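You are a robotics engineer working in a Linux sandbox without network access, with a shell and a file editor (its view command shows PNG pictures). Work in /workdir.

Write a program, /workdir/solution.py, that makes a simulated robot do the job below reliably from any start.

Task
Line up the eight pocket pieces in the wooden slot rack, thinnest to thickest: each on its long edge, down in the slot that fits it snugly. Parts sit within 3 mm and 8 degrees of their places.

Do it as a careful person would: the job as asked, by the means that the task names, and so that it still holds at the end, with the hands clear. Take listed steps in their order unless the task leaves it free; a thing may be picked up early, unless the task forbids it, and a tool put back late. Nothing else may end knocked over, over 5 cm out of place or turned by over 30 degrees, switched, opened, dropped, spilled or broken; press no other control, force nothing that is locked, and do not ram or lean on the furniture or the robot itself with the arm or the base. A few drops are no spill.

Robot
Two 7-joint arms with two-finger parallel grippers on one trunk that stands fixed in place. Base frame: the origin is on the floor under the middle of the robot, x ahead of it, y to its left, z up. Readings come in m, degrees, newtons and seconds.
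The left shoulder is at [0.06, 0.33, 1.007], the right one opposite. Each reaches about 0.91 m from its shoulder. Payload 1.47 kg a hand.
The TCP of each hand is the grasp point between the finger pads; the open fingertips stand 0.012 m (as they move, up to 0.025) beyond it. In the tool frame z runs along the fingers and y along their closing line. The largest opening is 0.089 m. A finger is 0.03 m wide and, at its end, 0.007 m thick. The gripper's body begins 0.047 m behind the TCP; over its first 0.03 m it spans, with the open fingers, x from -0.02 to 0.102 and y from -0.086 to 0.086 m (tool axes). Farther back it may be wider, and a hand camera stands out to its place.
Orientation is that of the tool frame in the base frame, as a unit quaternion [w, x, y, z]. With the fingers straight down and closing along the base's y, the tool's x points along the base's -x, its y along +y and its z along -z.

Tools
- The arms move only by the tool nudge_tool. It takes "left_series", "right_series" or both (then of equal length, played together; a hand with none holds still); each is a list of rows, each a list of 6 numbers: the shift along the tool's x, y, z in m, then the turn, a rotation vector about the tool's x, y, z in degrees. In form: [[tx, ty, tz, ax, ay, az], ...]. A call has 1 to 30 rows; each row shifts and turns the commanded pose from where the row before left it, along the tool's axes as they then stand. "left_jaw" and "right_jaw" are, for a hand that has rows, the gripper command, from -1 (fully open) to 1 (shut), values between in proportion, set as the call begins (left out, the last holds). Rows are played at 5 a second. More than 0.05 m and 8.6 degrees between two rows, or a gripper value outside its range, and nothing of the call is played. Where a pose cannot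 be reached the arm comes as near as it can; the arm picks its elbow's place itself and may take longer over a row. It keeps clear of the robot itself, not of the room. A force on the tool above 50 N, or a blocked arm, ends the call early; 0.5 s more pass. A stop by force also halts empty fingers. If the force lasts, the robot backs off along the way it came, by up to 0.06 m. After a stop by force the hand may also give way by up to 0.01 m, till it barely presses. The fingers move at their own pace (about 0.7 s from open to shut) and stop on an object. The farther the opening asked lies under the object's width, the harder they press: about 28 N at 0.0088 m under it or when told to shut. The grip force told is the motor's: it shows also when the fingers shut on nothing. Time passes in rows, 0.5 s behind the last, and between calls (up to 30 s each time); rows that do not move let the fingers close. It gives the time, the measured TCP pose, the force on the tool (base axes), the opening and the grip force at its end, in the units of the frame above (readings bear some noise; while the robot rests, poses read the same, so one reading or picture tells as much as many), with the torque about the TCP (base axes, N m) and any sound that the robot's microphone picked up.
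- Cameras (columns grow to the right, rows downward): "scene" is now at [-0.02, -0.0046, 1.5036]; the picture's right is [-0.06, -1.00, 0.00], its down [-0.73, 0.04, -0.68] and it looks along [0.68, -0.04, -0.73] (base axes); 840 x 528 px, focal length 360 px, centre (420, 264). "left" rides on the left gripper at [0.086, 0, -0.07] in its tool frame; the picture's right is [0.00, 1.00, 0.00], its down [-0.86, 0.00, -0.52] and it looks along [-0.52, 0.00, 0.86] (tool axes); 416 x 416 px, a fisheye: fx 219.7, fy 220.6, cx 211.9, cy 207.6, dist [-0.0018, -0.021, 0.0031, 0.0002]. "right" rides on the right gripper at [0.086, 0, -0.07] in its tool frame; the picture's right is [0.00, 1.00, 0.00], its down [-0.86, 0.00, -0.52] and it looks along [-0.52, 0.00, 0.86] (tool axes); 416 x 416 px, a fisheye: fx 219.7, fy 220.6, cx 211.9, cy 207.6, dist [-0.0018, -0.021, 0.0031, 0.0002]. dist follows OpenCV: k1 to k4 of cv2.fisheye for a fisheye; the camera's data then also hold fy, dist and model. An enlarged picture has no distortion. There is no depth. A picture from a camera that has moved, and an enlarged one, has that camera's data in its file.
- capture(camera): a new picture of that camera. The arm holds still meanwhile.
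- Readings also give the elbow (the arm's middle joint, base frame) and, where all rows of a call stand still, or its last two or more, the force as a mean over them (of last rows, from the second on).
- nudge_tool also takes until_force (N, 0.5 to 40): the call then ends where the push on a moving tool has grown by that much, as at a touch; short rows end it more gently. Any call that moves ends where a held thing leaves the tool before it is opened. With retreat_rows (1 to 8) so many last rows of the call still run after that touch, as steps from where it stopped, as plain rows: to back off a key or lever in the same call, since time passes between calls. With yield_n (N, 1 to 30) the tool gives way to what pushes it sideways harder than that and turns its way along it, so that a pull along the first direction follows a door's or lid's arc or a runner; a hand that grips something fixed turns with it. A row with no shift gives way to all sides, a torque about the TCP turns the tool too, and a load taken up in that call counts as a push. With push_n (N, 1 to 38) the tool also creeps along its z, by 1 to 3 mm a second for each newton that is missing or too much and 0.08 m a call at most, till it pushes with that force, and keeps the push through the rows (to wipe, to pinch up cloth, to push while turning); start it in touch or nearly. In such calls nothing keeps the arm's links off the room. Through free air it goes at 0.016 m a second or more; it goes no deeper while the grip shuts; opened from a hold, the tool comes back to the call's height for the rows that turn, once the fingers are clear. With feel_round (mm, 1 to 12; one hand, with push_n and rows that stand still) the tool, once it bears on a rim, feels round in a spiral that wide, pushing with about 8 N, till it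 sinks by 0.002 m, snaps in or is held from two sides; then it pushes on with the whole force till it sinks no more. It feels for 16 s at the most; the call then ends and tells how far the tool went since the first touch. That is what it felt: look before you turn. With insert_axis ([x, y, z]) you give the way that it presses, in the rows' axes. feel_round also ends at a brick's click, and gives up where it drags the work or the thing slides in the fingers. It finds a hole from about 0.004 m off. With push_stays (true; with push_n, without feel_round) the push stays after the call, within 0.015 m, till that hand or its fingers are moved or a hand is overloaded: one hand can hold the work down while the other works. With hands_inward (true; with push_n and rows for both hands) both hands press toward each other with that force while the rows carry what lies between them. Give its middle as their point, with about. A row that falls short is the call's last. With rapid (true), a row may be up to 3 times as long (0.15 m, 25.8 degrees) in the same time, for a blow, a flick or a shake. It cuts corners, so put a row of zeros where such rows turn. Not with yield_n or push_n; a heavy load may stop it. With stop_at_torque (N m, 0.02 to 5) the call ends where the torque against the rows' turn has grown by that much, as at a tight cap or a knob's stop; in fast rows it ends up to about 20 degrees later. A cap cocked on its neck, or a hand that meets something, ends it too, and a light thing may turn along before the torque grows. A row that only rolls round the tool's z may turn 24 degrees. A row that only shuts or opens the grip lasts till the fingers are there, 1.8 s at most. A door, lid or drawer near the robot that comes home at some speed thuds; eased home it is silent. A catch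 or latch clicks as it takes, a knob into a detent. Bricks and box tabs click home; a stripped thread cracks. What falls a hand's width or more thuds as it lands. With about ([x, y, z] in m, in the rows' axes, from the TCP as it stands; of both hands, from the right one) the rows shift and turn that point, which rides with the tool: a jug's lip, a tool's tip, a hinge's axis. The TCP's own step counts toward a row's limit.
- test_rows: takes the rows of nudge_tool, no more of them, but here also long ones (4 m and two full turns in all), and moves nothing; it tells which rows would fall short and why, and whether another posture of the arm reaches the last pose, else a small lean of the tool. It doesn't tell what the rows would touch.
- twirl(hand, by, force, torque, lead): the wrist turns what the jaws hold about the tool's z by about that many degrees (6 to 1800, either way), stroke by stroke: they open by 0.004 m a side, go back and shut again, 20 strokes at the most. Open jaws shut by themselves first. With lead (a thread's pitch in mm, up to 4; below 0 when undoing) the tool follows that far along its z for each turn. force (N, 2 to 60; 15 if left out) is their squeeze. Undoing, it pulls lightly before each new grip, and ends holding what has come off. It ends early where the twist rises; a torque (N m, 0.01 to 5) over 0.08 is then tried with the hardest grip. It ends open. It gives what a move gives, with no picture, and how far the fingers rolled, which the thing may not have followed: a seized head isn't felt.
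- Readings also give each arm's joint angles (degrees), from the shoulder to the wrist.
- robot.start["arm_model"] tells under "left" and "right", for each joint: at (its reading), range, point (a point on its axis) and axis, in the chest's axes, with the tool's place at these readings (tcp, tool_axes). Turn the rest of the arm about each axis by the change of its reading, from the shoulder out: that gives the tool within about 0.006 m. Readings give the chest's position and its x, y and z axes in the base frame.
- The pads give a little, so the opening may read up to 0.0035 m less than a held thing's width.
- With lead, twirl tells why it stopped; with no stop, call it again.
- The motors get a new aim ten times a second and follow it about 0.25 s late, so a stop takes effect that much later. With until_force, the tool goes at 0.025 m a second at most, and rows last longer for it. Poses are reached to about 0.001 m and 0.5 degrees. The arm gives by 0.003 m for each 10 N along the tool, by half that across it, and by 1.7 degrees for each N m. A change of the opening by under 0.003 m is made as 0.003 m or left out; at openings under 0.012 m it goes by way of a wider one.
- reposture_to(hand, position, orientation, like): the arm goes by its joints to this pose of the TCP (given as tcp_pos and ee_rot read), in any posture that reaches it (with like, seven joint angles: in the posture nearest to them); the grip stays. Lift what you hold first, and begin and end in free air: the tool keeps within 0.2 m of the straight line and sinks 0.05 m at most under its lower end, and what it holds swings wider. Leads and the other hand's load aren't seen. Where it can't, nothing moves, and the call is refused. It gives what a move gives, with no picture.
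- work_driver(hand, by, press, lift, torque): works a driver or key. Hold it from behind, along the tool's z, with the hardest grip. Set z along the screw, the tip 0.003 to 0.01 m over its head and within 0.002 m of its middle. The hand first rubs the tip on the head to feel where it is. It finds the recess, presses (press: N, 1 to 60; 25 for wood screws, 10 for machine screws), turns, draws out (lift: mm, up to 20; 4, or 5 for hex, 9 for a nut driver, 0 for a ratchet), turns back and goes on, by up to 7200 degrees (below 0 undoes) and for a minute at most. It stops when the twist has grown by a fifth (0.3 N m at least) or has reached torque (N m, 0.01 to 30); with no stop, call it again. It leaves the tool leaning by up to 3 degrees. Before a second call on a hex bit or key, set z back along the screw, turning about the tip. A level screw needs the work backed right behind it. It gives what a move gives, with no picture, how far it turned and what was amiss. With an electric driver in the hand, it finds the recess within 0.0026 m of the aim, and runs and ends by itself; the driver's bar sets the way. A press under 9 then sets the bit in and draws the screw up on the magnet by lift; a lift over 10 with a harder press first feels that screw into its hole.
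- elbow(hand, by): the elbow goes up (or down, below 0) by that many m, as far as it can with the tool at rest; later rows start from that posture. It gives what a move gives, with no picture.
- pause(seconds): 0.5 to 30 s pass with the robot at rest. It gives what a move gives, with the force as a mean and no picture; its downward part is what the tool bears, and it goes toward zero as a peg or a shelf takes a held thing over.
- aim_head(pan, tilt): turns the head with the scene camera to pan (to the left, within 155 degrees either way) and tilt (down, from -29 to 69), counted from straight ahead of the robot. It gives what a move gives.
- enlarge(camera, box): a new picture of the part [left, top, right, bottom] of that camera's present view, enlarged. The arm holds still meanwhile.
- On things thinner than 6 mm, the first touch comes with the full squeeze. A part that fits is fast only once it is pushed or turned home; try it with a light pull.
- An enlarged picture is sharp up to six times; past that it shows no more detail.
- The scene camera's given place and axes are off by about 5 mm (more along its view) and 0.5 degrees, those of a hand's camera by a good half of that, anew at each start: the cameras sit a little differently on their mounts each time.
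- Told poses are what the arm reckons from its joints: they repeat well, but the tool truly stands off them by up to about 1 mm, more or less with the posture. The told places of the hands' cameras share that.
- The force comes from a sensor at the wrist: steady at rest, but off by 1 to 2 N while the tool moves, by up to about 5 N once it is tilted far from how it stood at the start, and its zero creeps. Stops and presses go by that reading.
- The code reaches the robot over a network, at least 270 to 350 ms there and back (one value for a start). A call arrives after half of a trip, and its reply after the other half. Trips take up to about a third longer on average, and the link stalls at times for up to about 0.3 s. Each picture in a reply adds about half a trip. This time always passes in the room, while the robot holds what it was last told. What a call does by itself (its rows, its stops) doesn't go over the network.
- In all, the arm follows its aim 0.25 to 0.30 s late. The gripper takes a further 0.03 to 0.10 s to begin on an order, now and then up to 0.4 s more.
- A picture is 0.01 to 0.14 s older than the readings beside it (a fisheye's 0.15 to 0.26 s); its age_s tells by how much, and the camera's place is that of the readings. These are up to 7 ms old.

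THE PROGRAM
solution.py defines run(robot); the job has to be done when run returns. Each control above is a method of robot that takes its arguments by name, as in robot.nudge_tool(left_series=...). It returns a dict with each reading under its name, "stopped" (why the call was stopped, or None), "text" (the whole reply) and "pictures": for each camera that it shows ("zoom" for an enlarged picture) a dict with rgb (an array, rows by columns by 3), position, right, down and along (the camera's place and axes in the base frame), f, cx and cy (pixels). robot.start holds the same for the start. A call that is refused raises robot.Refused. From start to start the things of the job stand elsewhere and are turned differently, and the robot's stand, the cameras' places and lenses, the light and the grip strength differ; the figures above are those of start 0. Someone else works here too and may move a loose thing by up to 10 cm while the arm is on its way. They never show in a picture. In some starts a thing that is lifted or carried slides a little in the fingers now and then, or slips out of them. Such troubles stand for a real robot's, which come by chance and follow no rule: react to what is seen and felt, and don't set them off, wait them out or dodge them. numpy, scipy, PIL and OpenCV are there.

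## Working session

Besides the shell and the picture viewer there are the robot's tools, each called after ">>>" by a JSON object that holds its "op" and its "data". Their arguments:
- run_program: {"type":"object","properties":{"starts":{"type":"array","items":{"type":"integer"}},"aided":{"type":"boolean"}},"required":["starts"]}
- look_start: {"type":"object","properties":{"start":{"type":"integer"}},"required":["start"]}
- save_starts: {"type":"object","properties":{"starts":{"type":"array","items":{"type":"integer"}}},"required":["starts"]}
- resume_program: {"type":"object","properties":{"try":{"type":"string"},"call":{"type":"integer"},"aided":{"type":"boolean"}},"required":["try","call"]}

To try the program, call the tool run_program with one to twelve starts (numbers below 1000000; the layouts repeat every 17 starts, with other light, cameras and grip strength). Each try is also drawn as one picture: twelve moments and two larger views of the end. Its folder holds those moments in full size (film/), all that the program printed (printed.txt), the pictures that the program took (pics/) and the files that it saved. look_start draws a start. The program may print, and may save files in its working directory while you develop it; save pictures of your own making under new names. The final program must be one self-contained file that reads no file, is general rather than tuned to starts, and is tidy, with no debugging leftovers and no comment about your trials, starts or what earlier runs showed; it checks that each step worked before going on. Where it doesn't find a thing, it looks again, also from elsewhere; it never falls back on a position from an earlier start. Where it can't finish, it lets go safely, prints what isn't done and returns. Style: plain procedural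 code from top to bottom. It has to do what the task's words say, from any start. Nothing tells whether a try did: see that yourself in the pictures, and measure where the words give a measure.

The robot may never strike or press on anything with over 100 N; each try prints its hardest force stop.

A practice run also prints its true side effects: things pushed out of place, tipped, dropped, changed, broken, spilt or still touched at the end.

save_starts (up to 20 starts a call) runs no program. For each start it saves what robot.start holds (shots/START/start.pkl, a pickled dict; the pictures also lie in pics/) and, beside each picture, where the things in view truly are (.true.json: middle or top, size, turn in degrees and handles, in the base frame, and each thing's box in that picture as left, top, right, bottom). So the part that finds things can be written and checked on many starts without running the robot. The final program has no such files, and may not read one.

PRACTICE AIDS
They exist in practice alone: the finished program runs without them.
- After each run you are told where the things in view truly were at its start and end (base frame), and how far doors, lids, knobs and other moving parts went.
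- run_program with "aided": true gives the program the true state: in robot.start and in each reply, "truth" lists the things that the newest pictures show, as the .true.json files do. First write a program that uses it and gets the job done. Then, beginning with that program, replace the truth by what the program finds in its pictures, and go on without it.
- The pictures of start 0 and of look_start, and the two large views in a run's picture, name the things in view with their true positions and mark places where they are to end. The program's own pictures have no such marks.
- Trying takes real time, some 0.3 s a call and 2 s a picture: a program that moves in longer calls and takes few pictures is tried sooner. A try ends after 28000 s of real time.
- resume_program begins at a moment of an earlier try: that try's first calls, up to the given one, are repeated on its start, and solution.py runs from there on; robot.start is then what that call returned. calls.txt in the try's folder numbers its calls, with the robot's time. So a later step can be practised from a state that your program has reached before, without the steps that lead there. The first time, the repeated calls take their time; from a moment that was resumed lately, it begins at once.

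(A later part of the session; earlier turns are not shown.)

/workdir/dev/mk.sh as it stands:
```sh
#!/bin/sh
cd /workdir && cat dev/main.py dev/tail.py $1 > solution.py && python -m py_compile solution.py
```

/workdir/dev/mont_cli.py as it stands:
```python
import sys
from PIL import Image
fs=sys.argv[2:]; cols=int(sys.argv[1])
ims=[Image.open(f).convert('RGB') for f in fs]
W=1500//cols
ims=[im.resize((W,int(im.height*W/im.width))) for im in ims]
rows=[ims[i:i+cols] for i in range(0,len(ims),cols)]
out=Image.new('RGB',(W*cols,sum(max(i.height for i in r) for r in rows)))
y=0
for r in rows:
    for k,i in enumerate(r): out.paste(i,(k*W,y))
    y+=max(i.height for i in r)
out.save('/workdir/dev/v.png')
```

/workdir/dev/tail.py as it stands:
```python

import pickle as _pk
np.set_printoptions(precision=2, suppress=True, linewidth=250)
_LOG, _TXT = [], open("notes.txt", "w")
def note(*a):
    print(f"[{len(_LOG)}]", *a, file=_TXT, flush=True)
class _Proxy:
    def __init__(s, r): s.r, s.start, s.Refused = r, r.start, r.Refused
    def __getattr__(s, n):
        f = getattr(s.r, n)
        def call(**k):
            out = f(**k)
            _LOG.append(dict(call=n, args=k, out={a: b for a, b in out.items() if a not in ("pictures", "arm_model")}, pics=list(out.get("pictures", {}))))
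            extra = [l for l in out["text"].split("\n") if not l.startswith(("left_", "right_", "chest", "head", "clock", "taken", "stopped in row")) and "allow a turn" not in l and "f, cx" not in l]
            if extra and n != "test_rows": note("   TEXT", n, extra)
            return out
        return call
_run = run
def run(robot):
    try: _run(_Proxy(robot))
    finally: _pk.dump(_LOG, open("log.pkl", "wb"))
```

```bash
cd /workdir/runs/033_start173; ls; ls pics | wc -l; sed -n 160,215p calls.txt | cut -c1-330; ls pics | sed -n 1,400p | grep png | tr '\n' ' '
```

```text
calls.txt
film
film.png
pics
printed.txt
solution.py
296
160 319.4 s nudge_tool
161 322.6 s nudge_tool
162 322.9 s enlarge
163 324.8 s nudge_tool
164 325.9 s nudge_tool
165 328.7 s nudge_tool
166 330.0 s nudge_tool
167 331.6 s nudge_tool
168 331.9 s enlarge
169 334.1 s nudge_tool
170 336.3 s nudge_tool
171 337.7 s nudge_tool
172 339.8 s nudge_tool
173 341.3 s nudge_tool
174 343.7 s nudge_tool
175 345.2 s nudge_tool
176 345.5 s enlarge
177 348.2 s nudge_tool
178 348.5 s enlarge
179 351.1 s nudge_tool
180 354.5 s nudge_tool
181 356.0 s nudge_tool
182 357.4 s nudge_tool
183 359.6 s nudge_tool
184 359.9 s enlarge
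185 361.8 s nudge_tool
186 364.0 s nudge_tool
187 365.6 s nudge_tool
188 383.1 s nudge_tool
189 384.4 s nudge_tool
190 385.6 s nudge_tool
191 387.0 s nudge_tool
192 387.4 s enlarge
193 389.2 s nudge_tool
194 391.1 s nudge_tool
195 392.8 s nudge_tool
196 410.2 s nudge_tool
197 411.6 s nudge_tool
198 412.9 s nudge_tool
199 415.2 s nudge_tool
200 417.2 s nudge_tool
201 418.4 s nudge_tool
202 420.1 s nudge_tool
203 424.4 s nudge_tool
204 427.2 s reposture_to
205 427.5 s enlarge
206 428.0 s enlarge
207 428.4 s enlarge
208 445.4 s nudge_tool
209 445.8 s enlarge
210 448.4 s nudge_tool
211 448.7 s enlarge
212 454.5 s nudge_tool
213 455.7 s reposture_to
214 456.0 s enlarge
215 456.5 s enlarge
000_left.png 000_right.png 000_scene.png 002_scene.png 006_zoom.png 007_zoom.png 008_zoom.png 011_zoom.png 013_zoom.png 019_zoom.png 021_zoom.png 024_left.png 026_zoom.png 029_zoom.png 037_zoom.png 043_zoom.png 052_zoom.png 055_zoom.png 063_zoom.png 071_zoom.png 080_zoom.png 082_zoom.png 089_zoom.png 099_zoom.png 107_zoom.png 109_zoom.png 116_zoom.png 125_zoom.png 136_zoom.png 138_zoom.png 145_zoom.png 154_zoom.png 162_zoom.png 165_zoom.png 171_zoom.png 177_zoom.png 185_zoom.png 187_zoom.png 194_zoom.png 200_zoom.png 209_zoom.png 211_zoom.png 218_zoom.png 227_zoom.png 241_zoom.png 242_zoom.png 243_zoom.png 246_zoom.png 248_zoom.png 251_zoom.png 252_zoom.png 253_zoom.png 256_zoom.png 258_zoom.png 261_zoom.png 262_zoom.png 263_zoom.png 266_zoom.png 268_zoom.png 271_zoom.png 272_zoom.png 273_zoom.png 275_zoom.png 277_zoom.png 281_zoom.png 284_zoom.png 286_zoom.png 288_zoom.png 292_zoom.png 293_zoom.png 294_zoom.png 296_zoom.png 298_zoom.png 301_zoom.png 302_zoom.png 303_zoom.png 307_zoom.png 309_zoom.png 312_zoom.png 313_zoom.png 314_zoom.png 316_zoom.png 319_zoom.png 322_zoom.png 323_zoom.png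 324_zoom.png 328_zoom.png 330_zoom.png 333_zoom.png 337_zoom.png 339_zoom.png 342_zoom.png 343_zoom.png 344_zoom.png 346_zoom.png 348_zoom.png 352_zoom.png 353_zoom.png 354_zoom.png 357_zoom.png 359_zoom.png 362_zoom.png 363_zoom.png 364_zoom.png 367_zoom.png 369_zoom.png 372_zoom.png 373_zoom.png 374_zoom.png 376_zoom.png 378_zoom.png 381_zoom.png 387_zoom.png 389_zoom.png 391_zoom.png 394_zoom.png 395_zoom.png 396_zoom.png 398_zoom.png 400_zoom.png 404_zoom.png 405_zoom.png 406_zoom.png 408_zoom.png 410_zoom.png 413_zoom.png 414_zoom.png 415_zoom.png 418_zoom.png 421_zoom.png 424_zoom.png 425_zoom.png 426_zoom.png 428_zoom.png 430_zoom.png 433_zoom.png 437_zoom.png 439_zoom.png 443_zoom.png 444_zoom.png 445_zoom.png 447_zoom.png 449_zoom.png 452_zoom.png 453_zoom.png 454_zoom.png 457_zoom.png 459_zoom.png 
```

View /workdir/runs/033_start173/film.png

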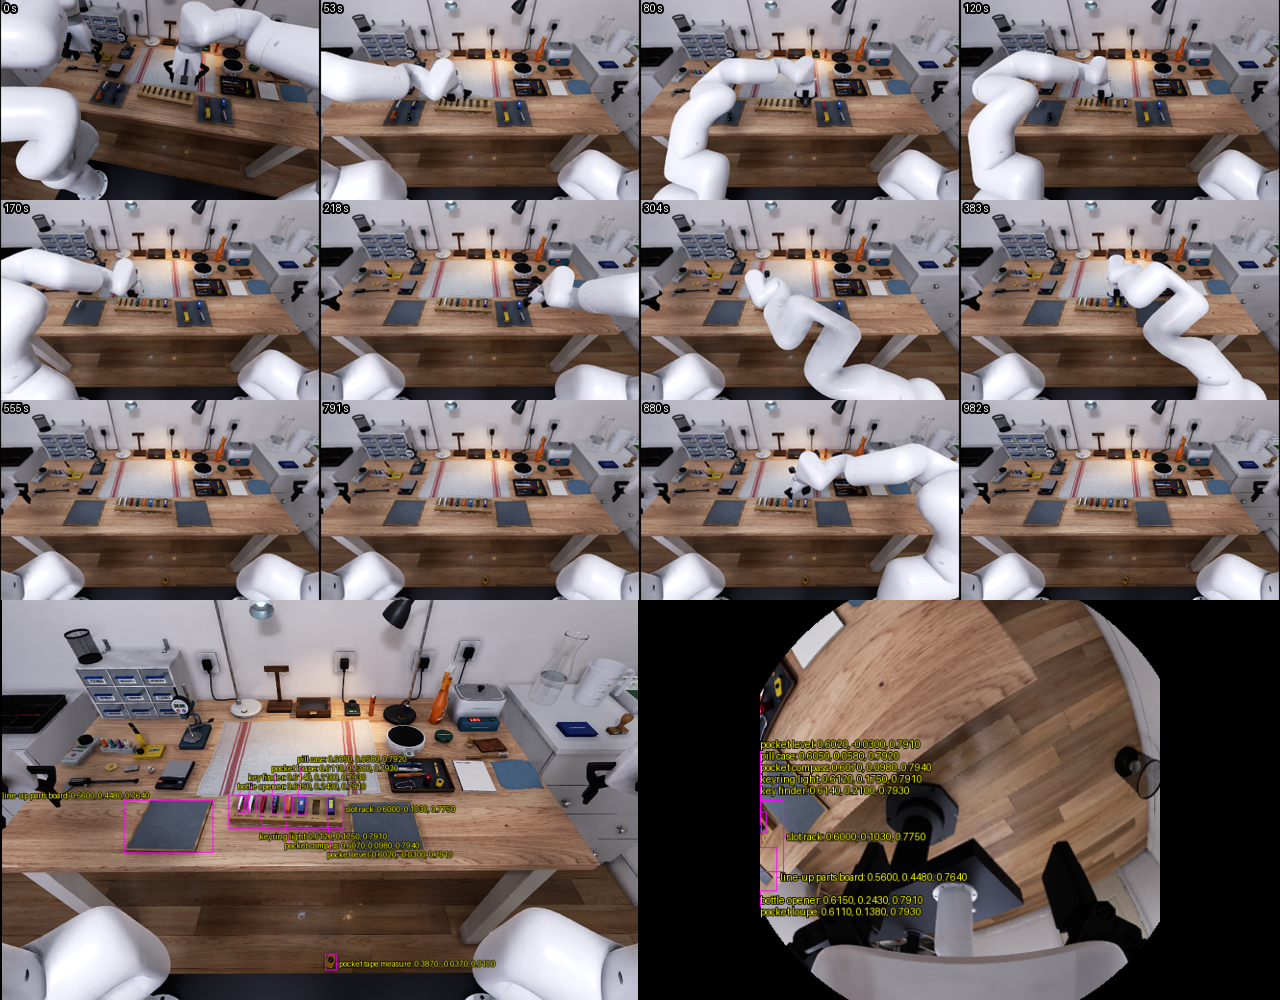

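```bash
cd /workdir; P=runs/033_start173/pics; python dev/mont_cli.py 3 $P/209_zoom.png $P/211_zoom.png $P/218_zoom.png $P/227_zoom.png $P/241_zoom.png $P/246_zoom.png; ls runs/033_start173/film
```

```text
00_0s.png
01_53s.png
02_80s.png
03_120s.png
04_170s.png
05_218s.png
06_304s.png
07_383s.png
08_555s.png
09_791s.png
10_880s.png
11_982s.png
```

View /workdir/dev/v.png

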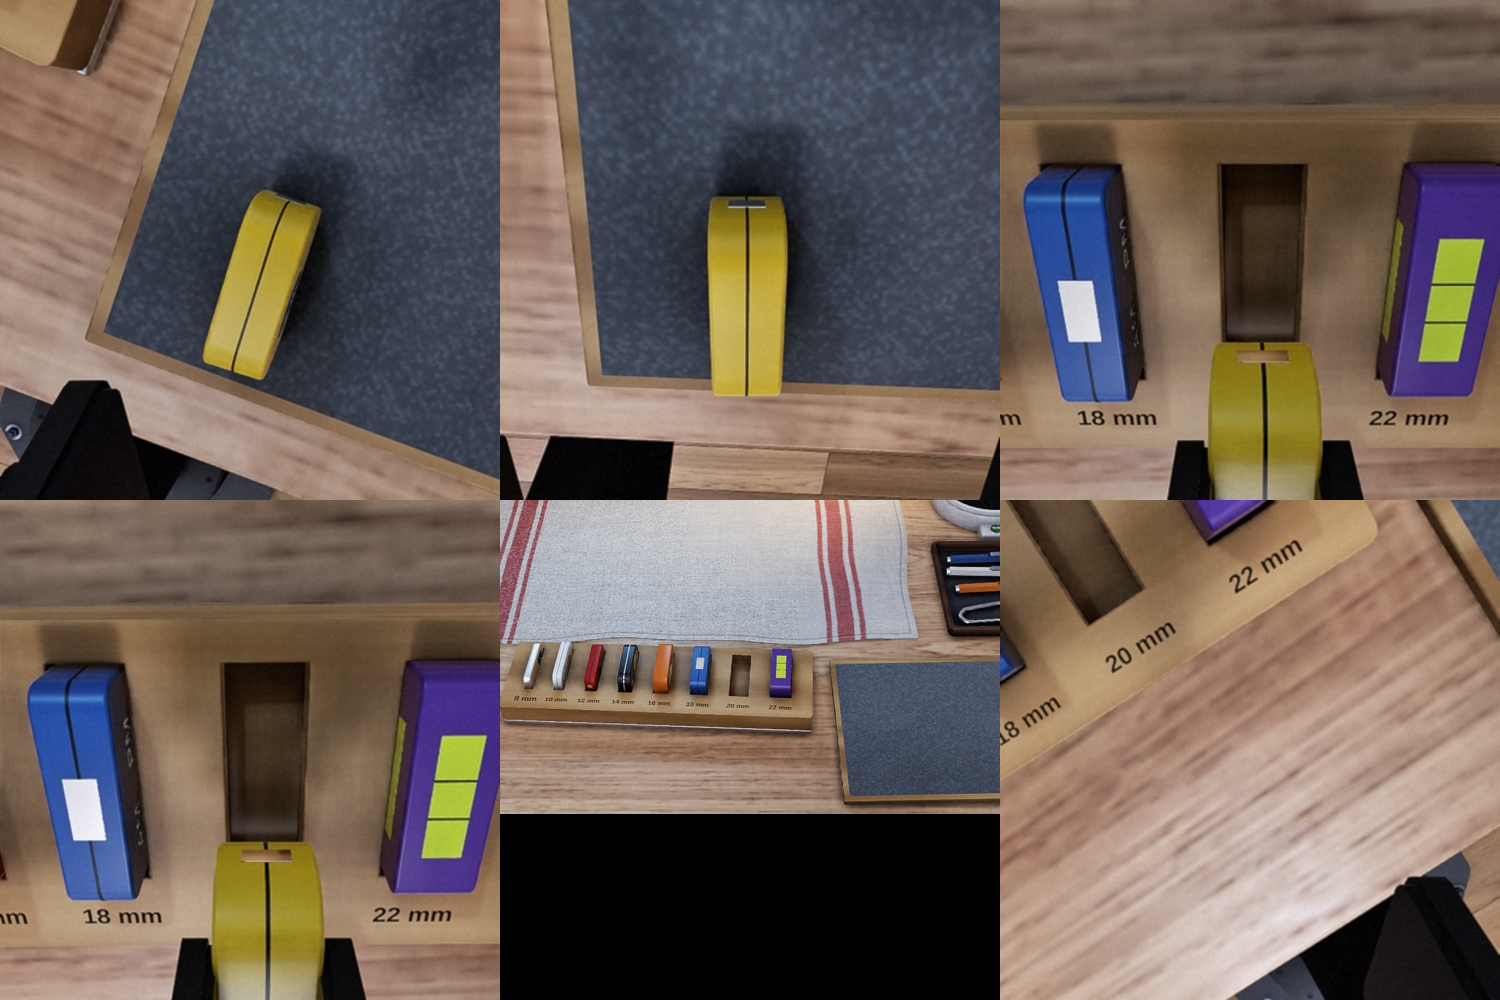

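```bash
cd /workdir; sh dev/mk.sh
```

```text
(no output)
```

>>> {"op": "resume_program", "data": {"try": "runs/033_start173", "call": 174}}

```text
start 173: the program crashed; ended at 344 s after 0 calls; force stops 0; side effects: none; picture: runs/034_start173/film.png
truly, at the start (base frame, m): slot rack middle [0.6, 0.103, 0.775], turned -93.0 degrees; bottle opener middle [0.506, -0.234, 0.781], turned -81.0 degrees; key finder middle [0.606, 0.492, 0.783], turned -97.0 degrees; keyring light middle [0.595, -0.142, 0.781], turned 83.0 degrees; pocket loupe middle [0.514, 0.404, 0.783], turned -81.0 degrees; pocket compass middle [0.516, 0.494, 0.784], turned 93.0 degrees; pill case middle [0.596, -0.232, 0.782], turned -98.0 degrees; pocket tape measure middle [0.505, -0.144, 0.785], turned -86.0 degrees; pocket level middle [0.604, 0.402, 0.781], turned -95.0 degrees; line-up parts board middle [0.56, 0.448, 0.764], turned -91.0 degrees; line-up parts board middle [0.551, -0.188, 0.764], turned -89.0 degrees
truly, at the end (base frame, m): slot rack middle [0.6, 0.103, 0.775], turned -93.0 degrees; bottle opener middle [0.615, 0.243, 0.791], turned -93.0 degrees; key finder middle [0.614, 0.21, 0.793], turned -93.0 degrees; keyring light middle [0.613, 0.175, 0.791], turned 87.0 degrees; pocket loupe middle [0.611, 0.138, 0.793], turned -93.0 degrees; pocket compass middle [0.608, 0.098, 0.794], turned 87.0 degrees; pill case middle [0.605, 0.058, 0.792], turned -93.0 degrees; pocket tape measure middle [0.505, -0.144, 0.785], turned -86.0 degrees; pocket level middle [0.602, -0.03, 0.791], turned -93.0 degrees; line-up parts board middle [0.551, -0.188, 0.764], turned -89.0 degrees; carabiner gate middle [0.706, -0.28, 0.767], turned to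 -0.0 degrees (shut 0.0, open 32.0); steel carabiner middle [0.719, -0.279, 0.767], turned -82.0 degrees; capsule cap middle [0.72, -0.347, 0.802], turned -90.0 degrees; pill capsule middle [0.72, -0.347, 0.782], turned -90.0 degrees; orange slider pen middle [0.763, -0.302, 0.769], turned -86.0 degrees; orange pen thumb slider middle [0.764, -0.312, 0.776], slid to 0.0 (shut 0.0, open 0.008)
truly, parts that move: lifting lever turns from 0 (shut) to 38 (open) degrees: -0 at the start, -0 to -0 on the way, -0 at the end; gauge plunger slides from 0 (shut) to 30 (open) mm: -0 at the start, -0 to -0 on the way, -0 at the end; caliper slider slides from 0 (shut) to 150 (open) mm: -0 at the start, -0 to -0 on the way, -0 at the end; carabiner gate turns from 0 (shut) to 32 (open) degrees: -0 at the start, -0 to -0 on the way, -0 at the end; orange pen thumb slider slides from 0 (shut) to 8 (open) mm: 0 at the start, 0 to 0 on the way, 0 at the end
Traceback (most recent call last):
  File "solution.py", line 1312, in run
    try: _run(_Proxy(robot))
         ~~~~^^^^^^^^^^^^^^^
  File "solution.py", line 1260, in run
    lens={hand: as_view(robot.start["pictures"][hand]) for hand in SIDE},
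                        ~~~~~~~~~~~~~~~~~~~~~~~^^^^^^
KeyError: 'left'
```

>>> {"op": "run_program", "data": {"starts": [173]}}

```text
start 173: the program ran to its end; ended at 414 s after 211 calls; force stops 0; side effects: none; picture: runs/035_start173/film.png
truly, at the start (base frame, m): slot rack middle [0.6, 0.103, 0.775], turned -93.0 degrees; bottle opener middle [0.506, -0.234, 0.781], turned -81.0 degrees; key finder middle [0.606, 0.492, 0.783], turned -97.0 degrees; keyring light middle [0.595, -0.142, 0.781], turned 83.0 degrees; pocket loupe middle [0.514, 0.404, 0.783], turned -81.0 degrees; pocket compass middle [0.516, 0.494, 0.784], turned 93.0 degrees; pill case middle [0.596, -0.232, 0.782], turned -98.0 degrees; pocket tape measure middle [0.505, -0.144, 0.785], turned -86.0 degrees; pocket level middle [0.604, 0.402, 0.781], turned -95.0 degrees; line-up parts board middle [0.56, 0.448, 0.764], turned -91.0 degrees; line-up parts board middle [0.551, -0.188, 0.764], turned -89.0 degrees
truly, at the end (base frame, m): slot rack middle [0.6, 0.103, 0.775], turned -93.0 degrees; bottle opener middle [0.616, 0.243, 0.791], turned -93.0 degrees; key finder middle [0.614, 0.21, 0.793], turned -93.0 degrees; keyring light middle [0.611, 0.175, 0.791], turned 87.0 degrees; pocket loupe middle [0.611, 0.138, 0.793], turned -93.0 degrees; pocket compass middle [0.609, 0.099, 0.794], turned 87.0 degrees; pill case middle [0.606, 0.058, 0.792], turned -93.0 degrees; pocket tape measure middle [0.604, 0.015, 0.795], turned -93.0 degrees; pocket level middle [0.602, -0.03, 0.791], turned -93.0 degrees; line-up parts board middle [0.56, 0.448, 0.764], turned -91.0 degrees; scale power key middle [0.73, 0.534, 0.777], slid to -0.0 (shut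 0.0, open 0.002); tare key middle [0.726, 0.466, 0.777], slid to -0.0 (shut 0.0, open 0.002)
truly, parts that move: scale power key slides from 0 (shut) to 2 (open) mm: -0 at the start, -0 to -0 on the way, -0 at the end; tare key slides from 0 (shut) to 2 (open) mm: -0 at the start, -0 to -0 on the way, -0 at the end; carabiner gate turns from 0 (shut) to 32 (open) degrees: -0 at the start, -0 to -0 on the way, -0 at the end; lifting lever turns from 0 (shut) to 38 (open) degrees: -0 at the start, -0 to -0 on the way, -0 at the end; gauge plunger slides from 0 (shut) to 30 (open) mm: -0 at the start, -0 to -0 on the way, -0 at the end
All eight pieces stand in their slots.
```

```bash
cd /workdir; cat > dev/probe.py <<'E'
def run(robot):
    s = robot.start
    print("\n".join(l for l in s["text"].split("\n") if not l.startswith(("left_", "chest", "head"))))
    r = robot.capture(camera="right")
    for t in r.get("truth", []):
        if "tape" in str(t.get("name", t)) or "rack" in str(t.get("name", t)): print(t)
    robot.enlarge(camera="right", box=[120, 150, 300, 330])
    robot.enlarge(camera="scene", box=[340, 220, 540, 346])
E
cp dev/probe.py solution.py
```

```text
(no output)
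```

>>> {"op": "resume_program", "data": {"try": "runs/033_start173", "call": 187, "aided": true}}

```text
start 173: the program ran to its end; ended at 368 s after 3 calls; force stops 0; side effects: lineup tape is still touched; picture: runs/036_start173/film.png
truly, at the start (base frame, m): slot rack middle [0.6, 0.103, 0.775], turned -93.0 degrees; bottle opener middle [0.506, -0.234, 0.781], turned -81.0 degrees; key finder middle [0.606, 0.492, 0.783], turned -97.0 degrees; keyring light middle [0.595, -0.142, 0.781], turned 83.0 degrees; pocket loupe middle [0.514, 0.404, 0.783], turned -81.0 degrees; pocket compass middle [0.516, 0.494, 0.784], turned 93.0 degrees; pill case middle [0.596, -0.232, 0.782], turned -98.0 degrees; pocket tape measure middle [0.505, -0.144, 0.785], turned -86.0 degrees; pocket level middle [0.604, 0.402, 0.781], turned -95.0 degrees; line-up parts board middle [0.56, 0.448, 0.764], turned -91.0 degrees; line-up parts board middle [0.551, -0.188, 0.764], turned -89.0 degrees
truly, at the end (base frame, m): slot rack middle [0.6, 0.103, 0.775], turned -93.0 degrees; bottle opener middle [0.615, 0.243, 0.791], turned -93.0 degrees; key finder middle [0.614, 0.21, 0.793], turned -93.0 degrees; keyring light middle [0.613, 0.175, 0.791], turned 87.0 degrees; pocket loupe middle [0.611, 0.138, 0.793], turned -93.0 degrees; pocket compass middle [0.608, 0.098, 0.794], turned 87.0 degrees; pill case middle [0.605, 0.058, 0.792], turned -93.0 degrees; pocket tape measure middle [0.603, 0.015, 0.795], turned -93.0 degrees; pocket level middle [0.602, -0.03, 0.791], turned -93.0 degrees; line-up parts board middle [0.551, -0.188, 0.764], turned -89.0 degrees; striped linen tea towel middle [0.891, 0.1, 0.761], its own corners [[0.681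, 0.405, 0.761], [0.684, -0.195, 0.761], [1.106, -0.199, 0.761], [1.104, 0.401, 0.762]], 100% lying open; carabiner gate middle [0.706, -0.28, 0.767], turned to -0.0 degrees (shut 0.0, open 32.0); steel carabiner middle [0.719, -0.279, 0.767], turned -82.0 degrees; line-up parts board middle [0.56, 0.448, 0.764], turned -91.0 degrees; pill capsule middle [0.72, -0.347, 0.782], turned -90.0 degrees; felt tray middle [0.765, -0.332, 0.768], turned -90.0 degrees
truly, parts that move: carabiner gate turns from 0 (shut) to 32 (open) degrees: -0 at the start, -0 to -0 on the way, -0 at the end
clock: 366.2
right_tcp_pos: [0.6027, 0.0153, 0.8164]
right_ee_rot: [-0.003, 1.0, -0.026, 0.001]
right_contact_force: [-0.9, -0.3, 1.3]
right_moment: [-0.04, -0.01, 0.01]
right_finger_gap: 0.0201
right_grip_force: 27.7
right_joint angles: [62.9, 52.9, -45.7, 78.6, 39.3, 64.6, 15.0]
right_elbow: [0.2101, -0.119, 1.1551]
right joints allow a turn about the tool's z of: [170.0, -230.0]
stopped in row 4 (right hand): the force on the tool changed by as much as was asked; the commanded pose now lies on the row's line, as far along as the tool got
{'name': 'slot rack', 'centre': [0.6, 0.103, 0.775], 'size': [0.335, 0.096, 0.03], 'yaw': -93.0, 'tilt': 0, 'foot_top_z': [0.76, 0.79]}
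{'name': 'pocket tape measure', 'centre': [0.603, 0.015, 0.795], 'size': [0.02, 0.058, 0.034], 'yaw': -93.0, 'tilt': 0, 'foot_top_z': [0.778, 0.812]}
```

>>> {"op": "resume_program", "data": {"try": "runs/033_start173", "call": 200, "aided": true}}

```text
start 173: the program ran to its end; ended at 401 s after 3 calls; force stops 0; side effects: lineup tape is still touched; picture: runs/037_start173/film.png
truly, at the start (base frame, m): slot rack middle [0.6, 0.103, 0.775], turned -93.0 degrees; bottle opener middle [0.506, -0.234, 0.781], turned -81.0 degrees; key finder middle [0.606, 0.492, 0.783], turned -97.0 degrees; keyring light middle [0.595, -0.142, 0.781], turned 83.0 degrees; pocket loupe middle [0.514, 0.404, 0.783], turned -81.0 degrees; pocket compass middle [0.516, 0.494, 0.784], turned 93.0 degrees; pill case middle [0.596, -0.232, 0.782], turned -98.0 degrees; pocket tape measure middle [0.505, -0.144, 0.785], turned -86.0 degrees; pocket level middle [0.604, 0.402, 0.781], turned -95.0 degrees; line-up parts board middle [0.56, 0.448, 0.764], turned -91.0 degrees; line-up parts board middle [0.551, -0.188, 0.764], turned -89.0 degrees
truly, at the end (base frame, m): slot rack middle [0.599, 0.103, 0.775], turned -93.0 degrees; bottle opener middle [0.615, 0.242, 0.791], turned -93.0 degrees; key finder middle [0.614, 0.209, 0.793], turned -93.0 degrees; keyring light middle [0.612, 0.174, 0.791], turned 87.0 degrees; pocket loupe middle [0.61, 0.137, 0.793], turned -93.0 degrees; pocket compass middle [0.607, 0.098, 0.794], turned 87.0 degrees; pill case middle [0.605, 0.058, 0.792], turned -93.0 degrees; pocket tape measure middle [0.499, 0.012, 0.778], turned -91.0 degrees; pocket level middle [0.601, -0.03, 0.791], turned -93.0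 degrees; line-up parts board middle [0.551, -0.188, 0.764], turned -89.0 degrees; line-up parts board middle [0.56, 0.448, 0.764], turned -91.0 degrees; steel carabiner middle [0.719, -0.279, 0.767], turned -82.0 degrees; striped linen tea towel middle [0.891, 0.1, 0.761], its own corners [[0.681, 0.405, 0.761], [0.684, -0.195, 0.761], [1.106, -0.199, 0.761], [1.104, 0.401, 0.762]], 100% lying open; scale power key middle [0.73, 0.534, 0.777], slid to -0.0 (shut 0.0, open 0.002); tare key middle [0.726, 0.466, 0.777], slid to -0.0 (shut 0.0, open 0.002); felt tray middle [0.765, -0.332, 0.768], turned -90.0 degrees
truly, parts that move: scale power key slides from 0 (shut) to 2 (open) mm: -0 at the start, -0 to -0 on the way, -0 at the end; tare key slides from 0 (shut) to 2 (open) mm: -0 at the start, -0 to -0 on the way, -0 at the end
clock: 399.6
right_tcp_pos: [0.4984, 0.0109, 0.799]
right_ee_rot: [-0.017, 1.0, -0.006, 0.012]
right_contact_force: [-0.8, -0.2, 1.5]
right_moment: [-0.07, -0.05, 0.02]
right_finger_gap: 0.0201
right_grip_force: 27.7
right_joint angles: [77.4, 36.7, -44.5, 108.3, 35.8, 47.1, 14.8]
right_elbow: [0.1411, -0.138, 1.2201]
right joints allow a turn about the tool's z of: [170.0, -250.0]
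stopped in row 17 (right hand): the force on the tool changed by as much as was asked; the commanded pose now lies on the row's line, as far along as the tool got
{'name': 'slot rack', 'centre': [0.599, 0.103, 0.775], 'size': [0.335, 0.096, 0.03], 'yaw': -93.0, 'tilt': 0, 'foot_top_z': [0.76, 0.79]}
{'name': 'pocket tape measure', 'centre': [0.499, 0.012, 0.778], 'size': [0.02, 0.058, 0.034], 'yaw': -91.0, 'tilt': 2, 'foot_top_z': [0.76, 0.796]}
```

```bash
cd /workdir; grep -n "PIECE 6" -A22 runs/035_start173/notes.txt | cut -c1-200; ls runs/035_start173/pics | grep png | tail -12 | tr '\n' ' '; for n in 218 227; do cat runs/033_start173/pics/${n}_zoom.json | tr -d ' \n'; echo; done; sed -n 150,200p runs/035_start173/calls.txt | tr '\n' ';'
```

```text
122:[185] PIECE 6 right t=365
123-[187]   measure 6 1 1.00 0.93 0.2 [ 504.88 -144.25  785.  ] up 4
124-[189]   measure 6 2 0.99 0.96 -0.2 [ 505.32 -143.69  785.  ] up 4
125-[189]   hold 6 ('-0.12', {'hand': 'right', 'lean': 0, 'width': np.float64(0.02), 'low': False, 'flat': np.False_, 'aside': 0, 'spare': 0.016}, '4')
126-[192]   pick 6 True -0.3 0.0201 [-0.2, 0.4, 0.7]
127-[195] fit_rack 1.00 [ 0.04 -0.33  0.06  0.06  0.  ] 3 3 20 20
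128-[196]   mouth [-0.55  0.07 -0.71] [-0.15 -0.23  0.07]
129-[197]   down [ 0.39 -0.12 -0.11] [-0.6, -1.4, 1.0]
130-[200]   seated? 6 0.91 0.68 0.5 [ 0.11  0.22 -0.  ] [ 0.53  0.31 -0.25]
131-[202]   touch 6 20 -1.0 True
132-[204]   touch 6 20 -0.9 True
133-[207]    settled right [-1.4  0.5  2.4]
134-[211] boards [(0.88, array([0.56, 0.44]), -2), (0.92, array([ 0.55, -0.18]), 2)]
135-[211] find_rack 1.11 [606. 106.] 268
136-[211]   seated? 7 0.97 0.93 0.2 [-0.71  0.21  0.  ] [ 1.07 -0.49 -0.75]
137-[211]   seated? 4 0.90 0.68 0.5 [ 0.87 -1.4   0.  ] [-1.36 -0.97 -0.88]
138-[211]   seated? 3 0.98 0.20 0.3 [ 1.22 -1.84  0.  ] [-2.38 -0.56 -0.81]
139-[211]   seated? 1 0.92 0.61 0.2 [ 1.42 -3.36 -0.  ] [-4.45 -0.24 -1.12]
140-[211]   seated? 0 0.57 0.66 -0.0 [ 2.22  0.85 -0.  ] [17.26 -0.39 -1.47]
141-[211]   seated? 2 0.96 0.76 -0.2 [ 0.42 -2.61  0.  ] [-3.4   0.99 -0.74]
142-[211]   seated? 5 0.86 0.88 -0.2 [-0.35  0.04  0.  ] [ 1.14  0.39 -0.57]
143-[211]   seated? 6 0.94 0.95 0.5 [-0.29 -0.24  0.  ] [-3.08 -0.83 -1.06]
144-[211] SURVEY False seated [7, 4, 3, 1, 0, 2, 5, 6] {}
188_zoom.png 196_zoom.png 198_zoom.png 205_zoom.png 213_zoom.png 220_zoom.png 222_zoom.png 229_zoom.png 234_zoom.png 244_zoom.png 245_zoom.png 246_zoom.png {"position":[0.6643,0.0127,0.9358],"right":[-0.0504,-0.9988,-0.0002],"down":[-0.8522,0.0429,0.5214],"along":[-0.5207,0.0265,-0.8533],"f":482.3,"cx":207.5,"cy":301.6,"age_s":0.244}
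{"position":[0.6639,0.0121,0.9345],"right":[-0.0582,-0.9984,0.0017],"down":[-0.8515,0.0505,0.5218],"along":[-0.521,0.0289,-0.8531],"f":474.3,"cx":210.4,"cy":300.8,"age_s":0.247}
150 303.6 s nudge_tool;151 305.2 s nudge_tool;152 308.5 s nudge_tool;153 308.8 s enlarge;154 310.8 s nudge_tool;155 313.8 s nudge_tool;156 315.0 s nudge_tool;157 316.7 s nudge_tool;158 317.0 s enlarge;159 318.8 s nudge_tool;160 321.0 s nudge_tool;161 322.6 s nudge_tool;162 324.8 s nudge_tool;163 326.3 s nudge_tool;164 330.6 s nudge_tool;165 330.9 s enlarge;166 333.3 s nudge_tool;167 333.6 s enlarge;168 335.6 s nudge_tool;169 338.9 s nudge_tool;170 340.1 s nudge_tool;171 341.9 s nudge_tool;172 344.9 s nudge_tool;173 345.2 s enlarge;174 347.5 s nudge_tool;175 348.5 s nudge_tool;176 349.6 s nudge_tool;177 352.3 s nudge_tool;178 354.3 s nudge_tool;179 355.8 s nudge_tool;180 356.1 s enlarge;181 358.1 s nudge_tool;182 360.3 s nudge_tool;183 361.5 s nudge_tool;184 363.7 s nudge_tool;185 365.2 s nudge_tool;186 368.4 s nudge_tool;187 368.7 s enlarge;188 372.1 s nudge_tool;189 372.4 s enlarge;190 375.0 s nudge_tool;191 378.6 s nudge_tool;192 379.8 s nudge_tool;193 381.6 s nudge_tool;194 384.6 s nudge_tool;195 384.9 s enlarge;196 387.6 s nudge_tool;197 390.2 s nudge_tool;198 391.5 s nudge_tool;199 392.9 s nudge_tool;200 393.2 s enlarge;
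```

View /workdir/runs/033_start173/film/07_383s.png

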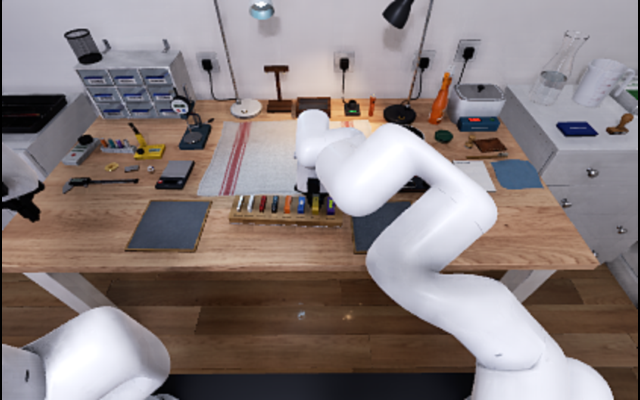

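```bash
cd /workdir; P=runs/033_start173/pics; python dev/mont_cli.py 3 $P/218_zoom.png $P/227_zoom.png runs/035_start173/pics/229_zoom.png; cat runs/035_start173/pics/229_zoom.json | tr -d ' \n'; python - <<'E'
from PIL import Image
im=Image.open('/workdir/runs/033_start173/film/07_383s.png'); print(im.size)
E
```

```text
{"position":[0.6661,0.013,0.9361],"right":[-0.0524,-0.9987,0.0025],"down":[-0.8529,0.0461,0.52],"along":[-0.5193,0.0252,-0.8542],"f":484.3,"cx":210.4,"cy":297.8,"age_s":0.231}(640, 400)
```

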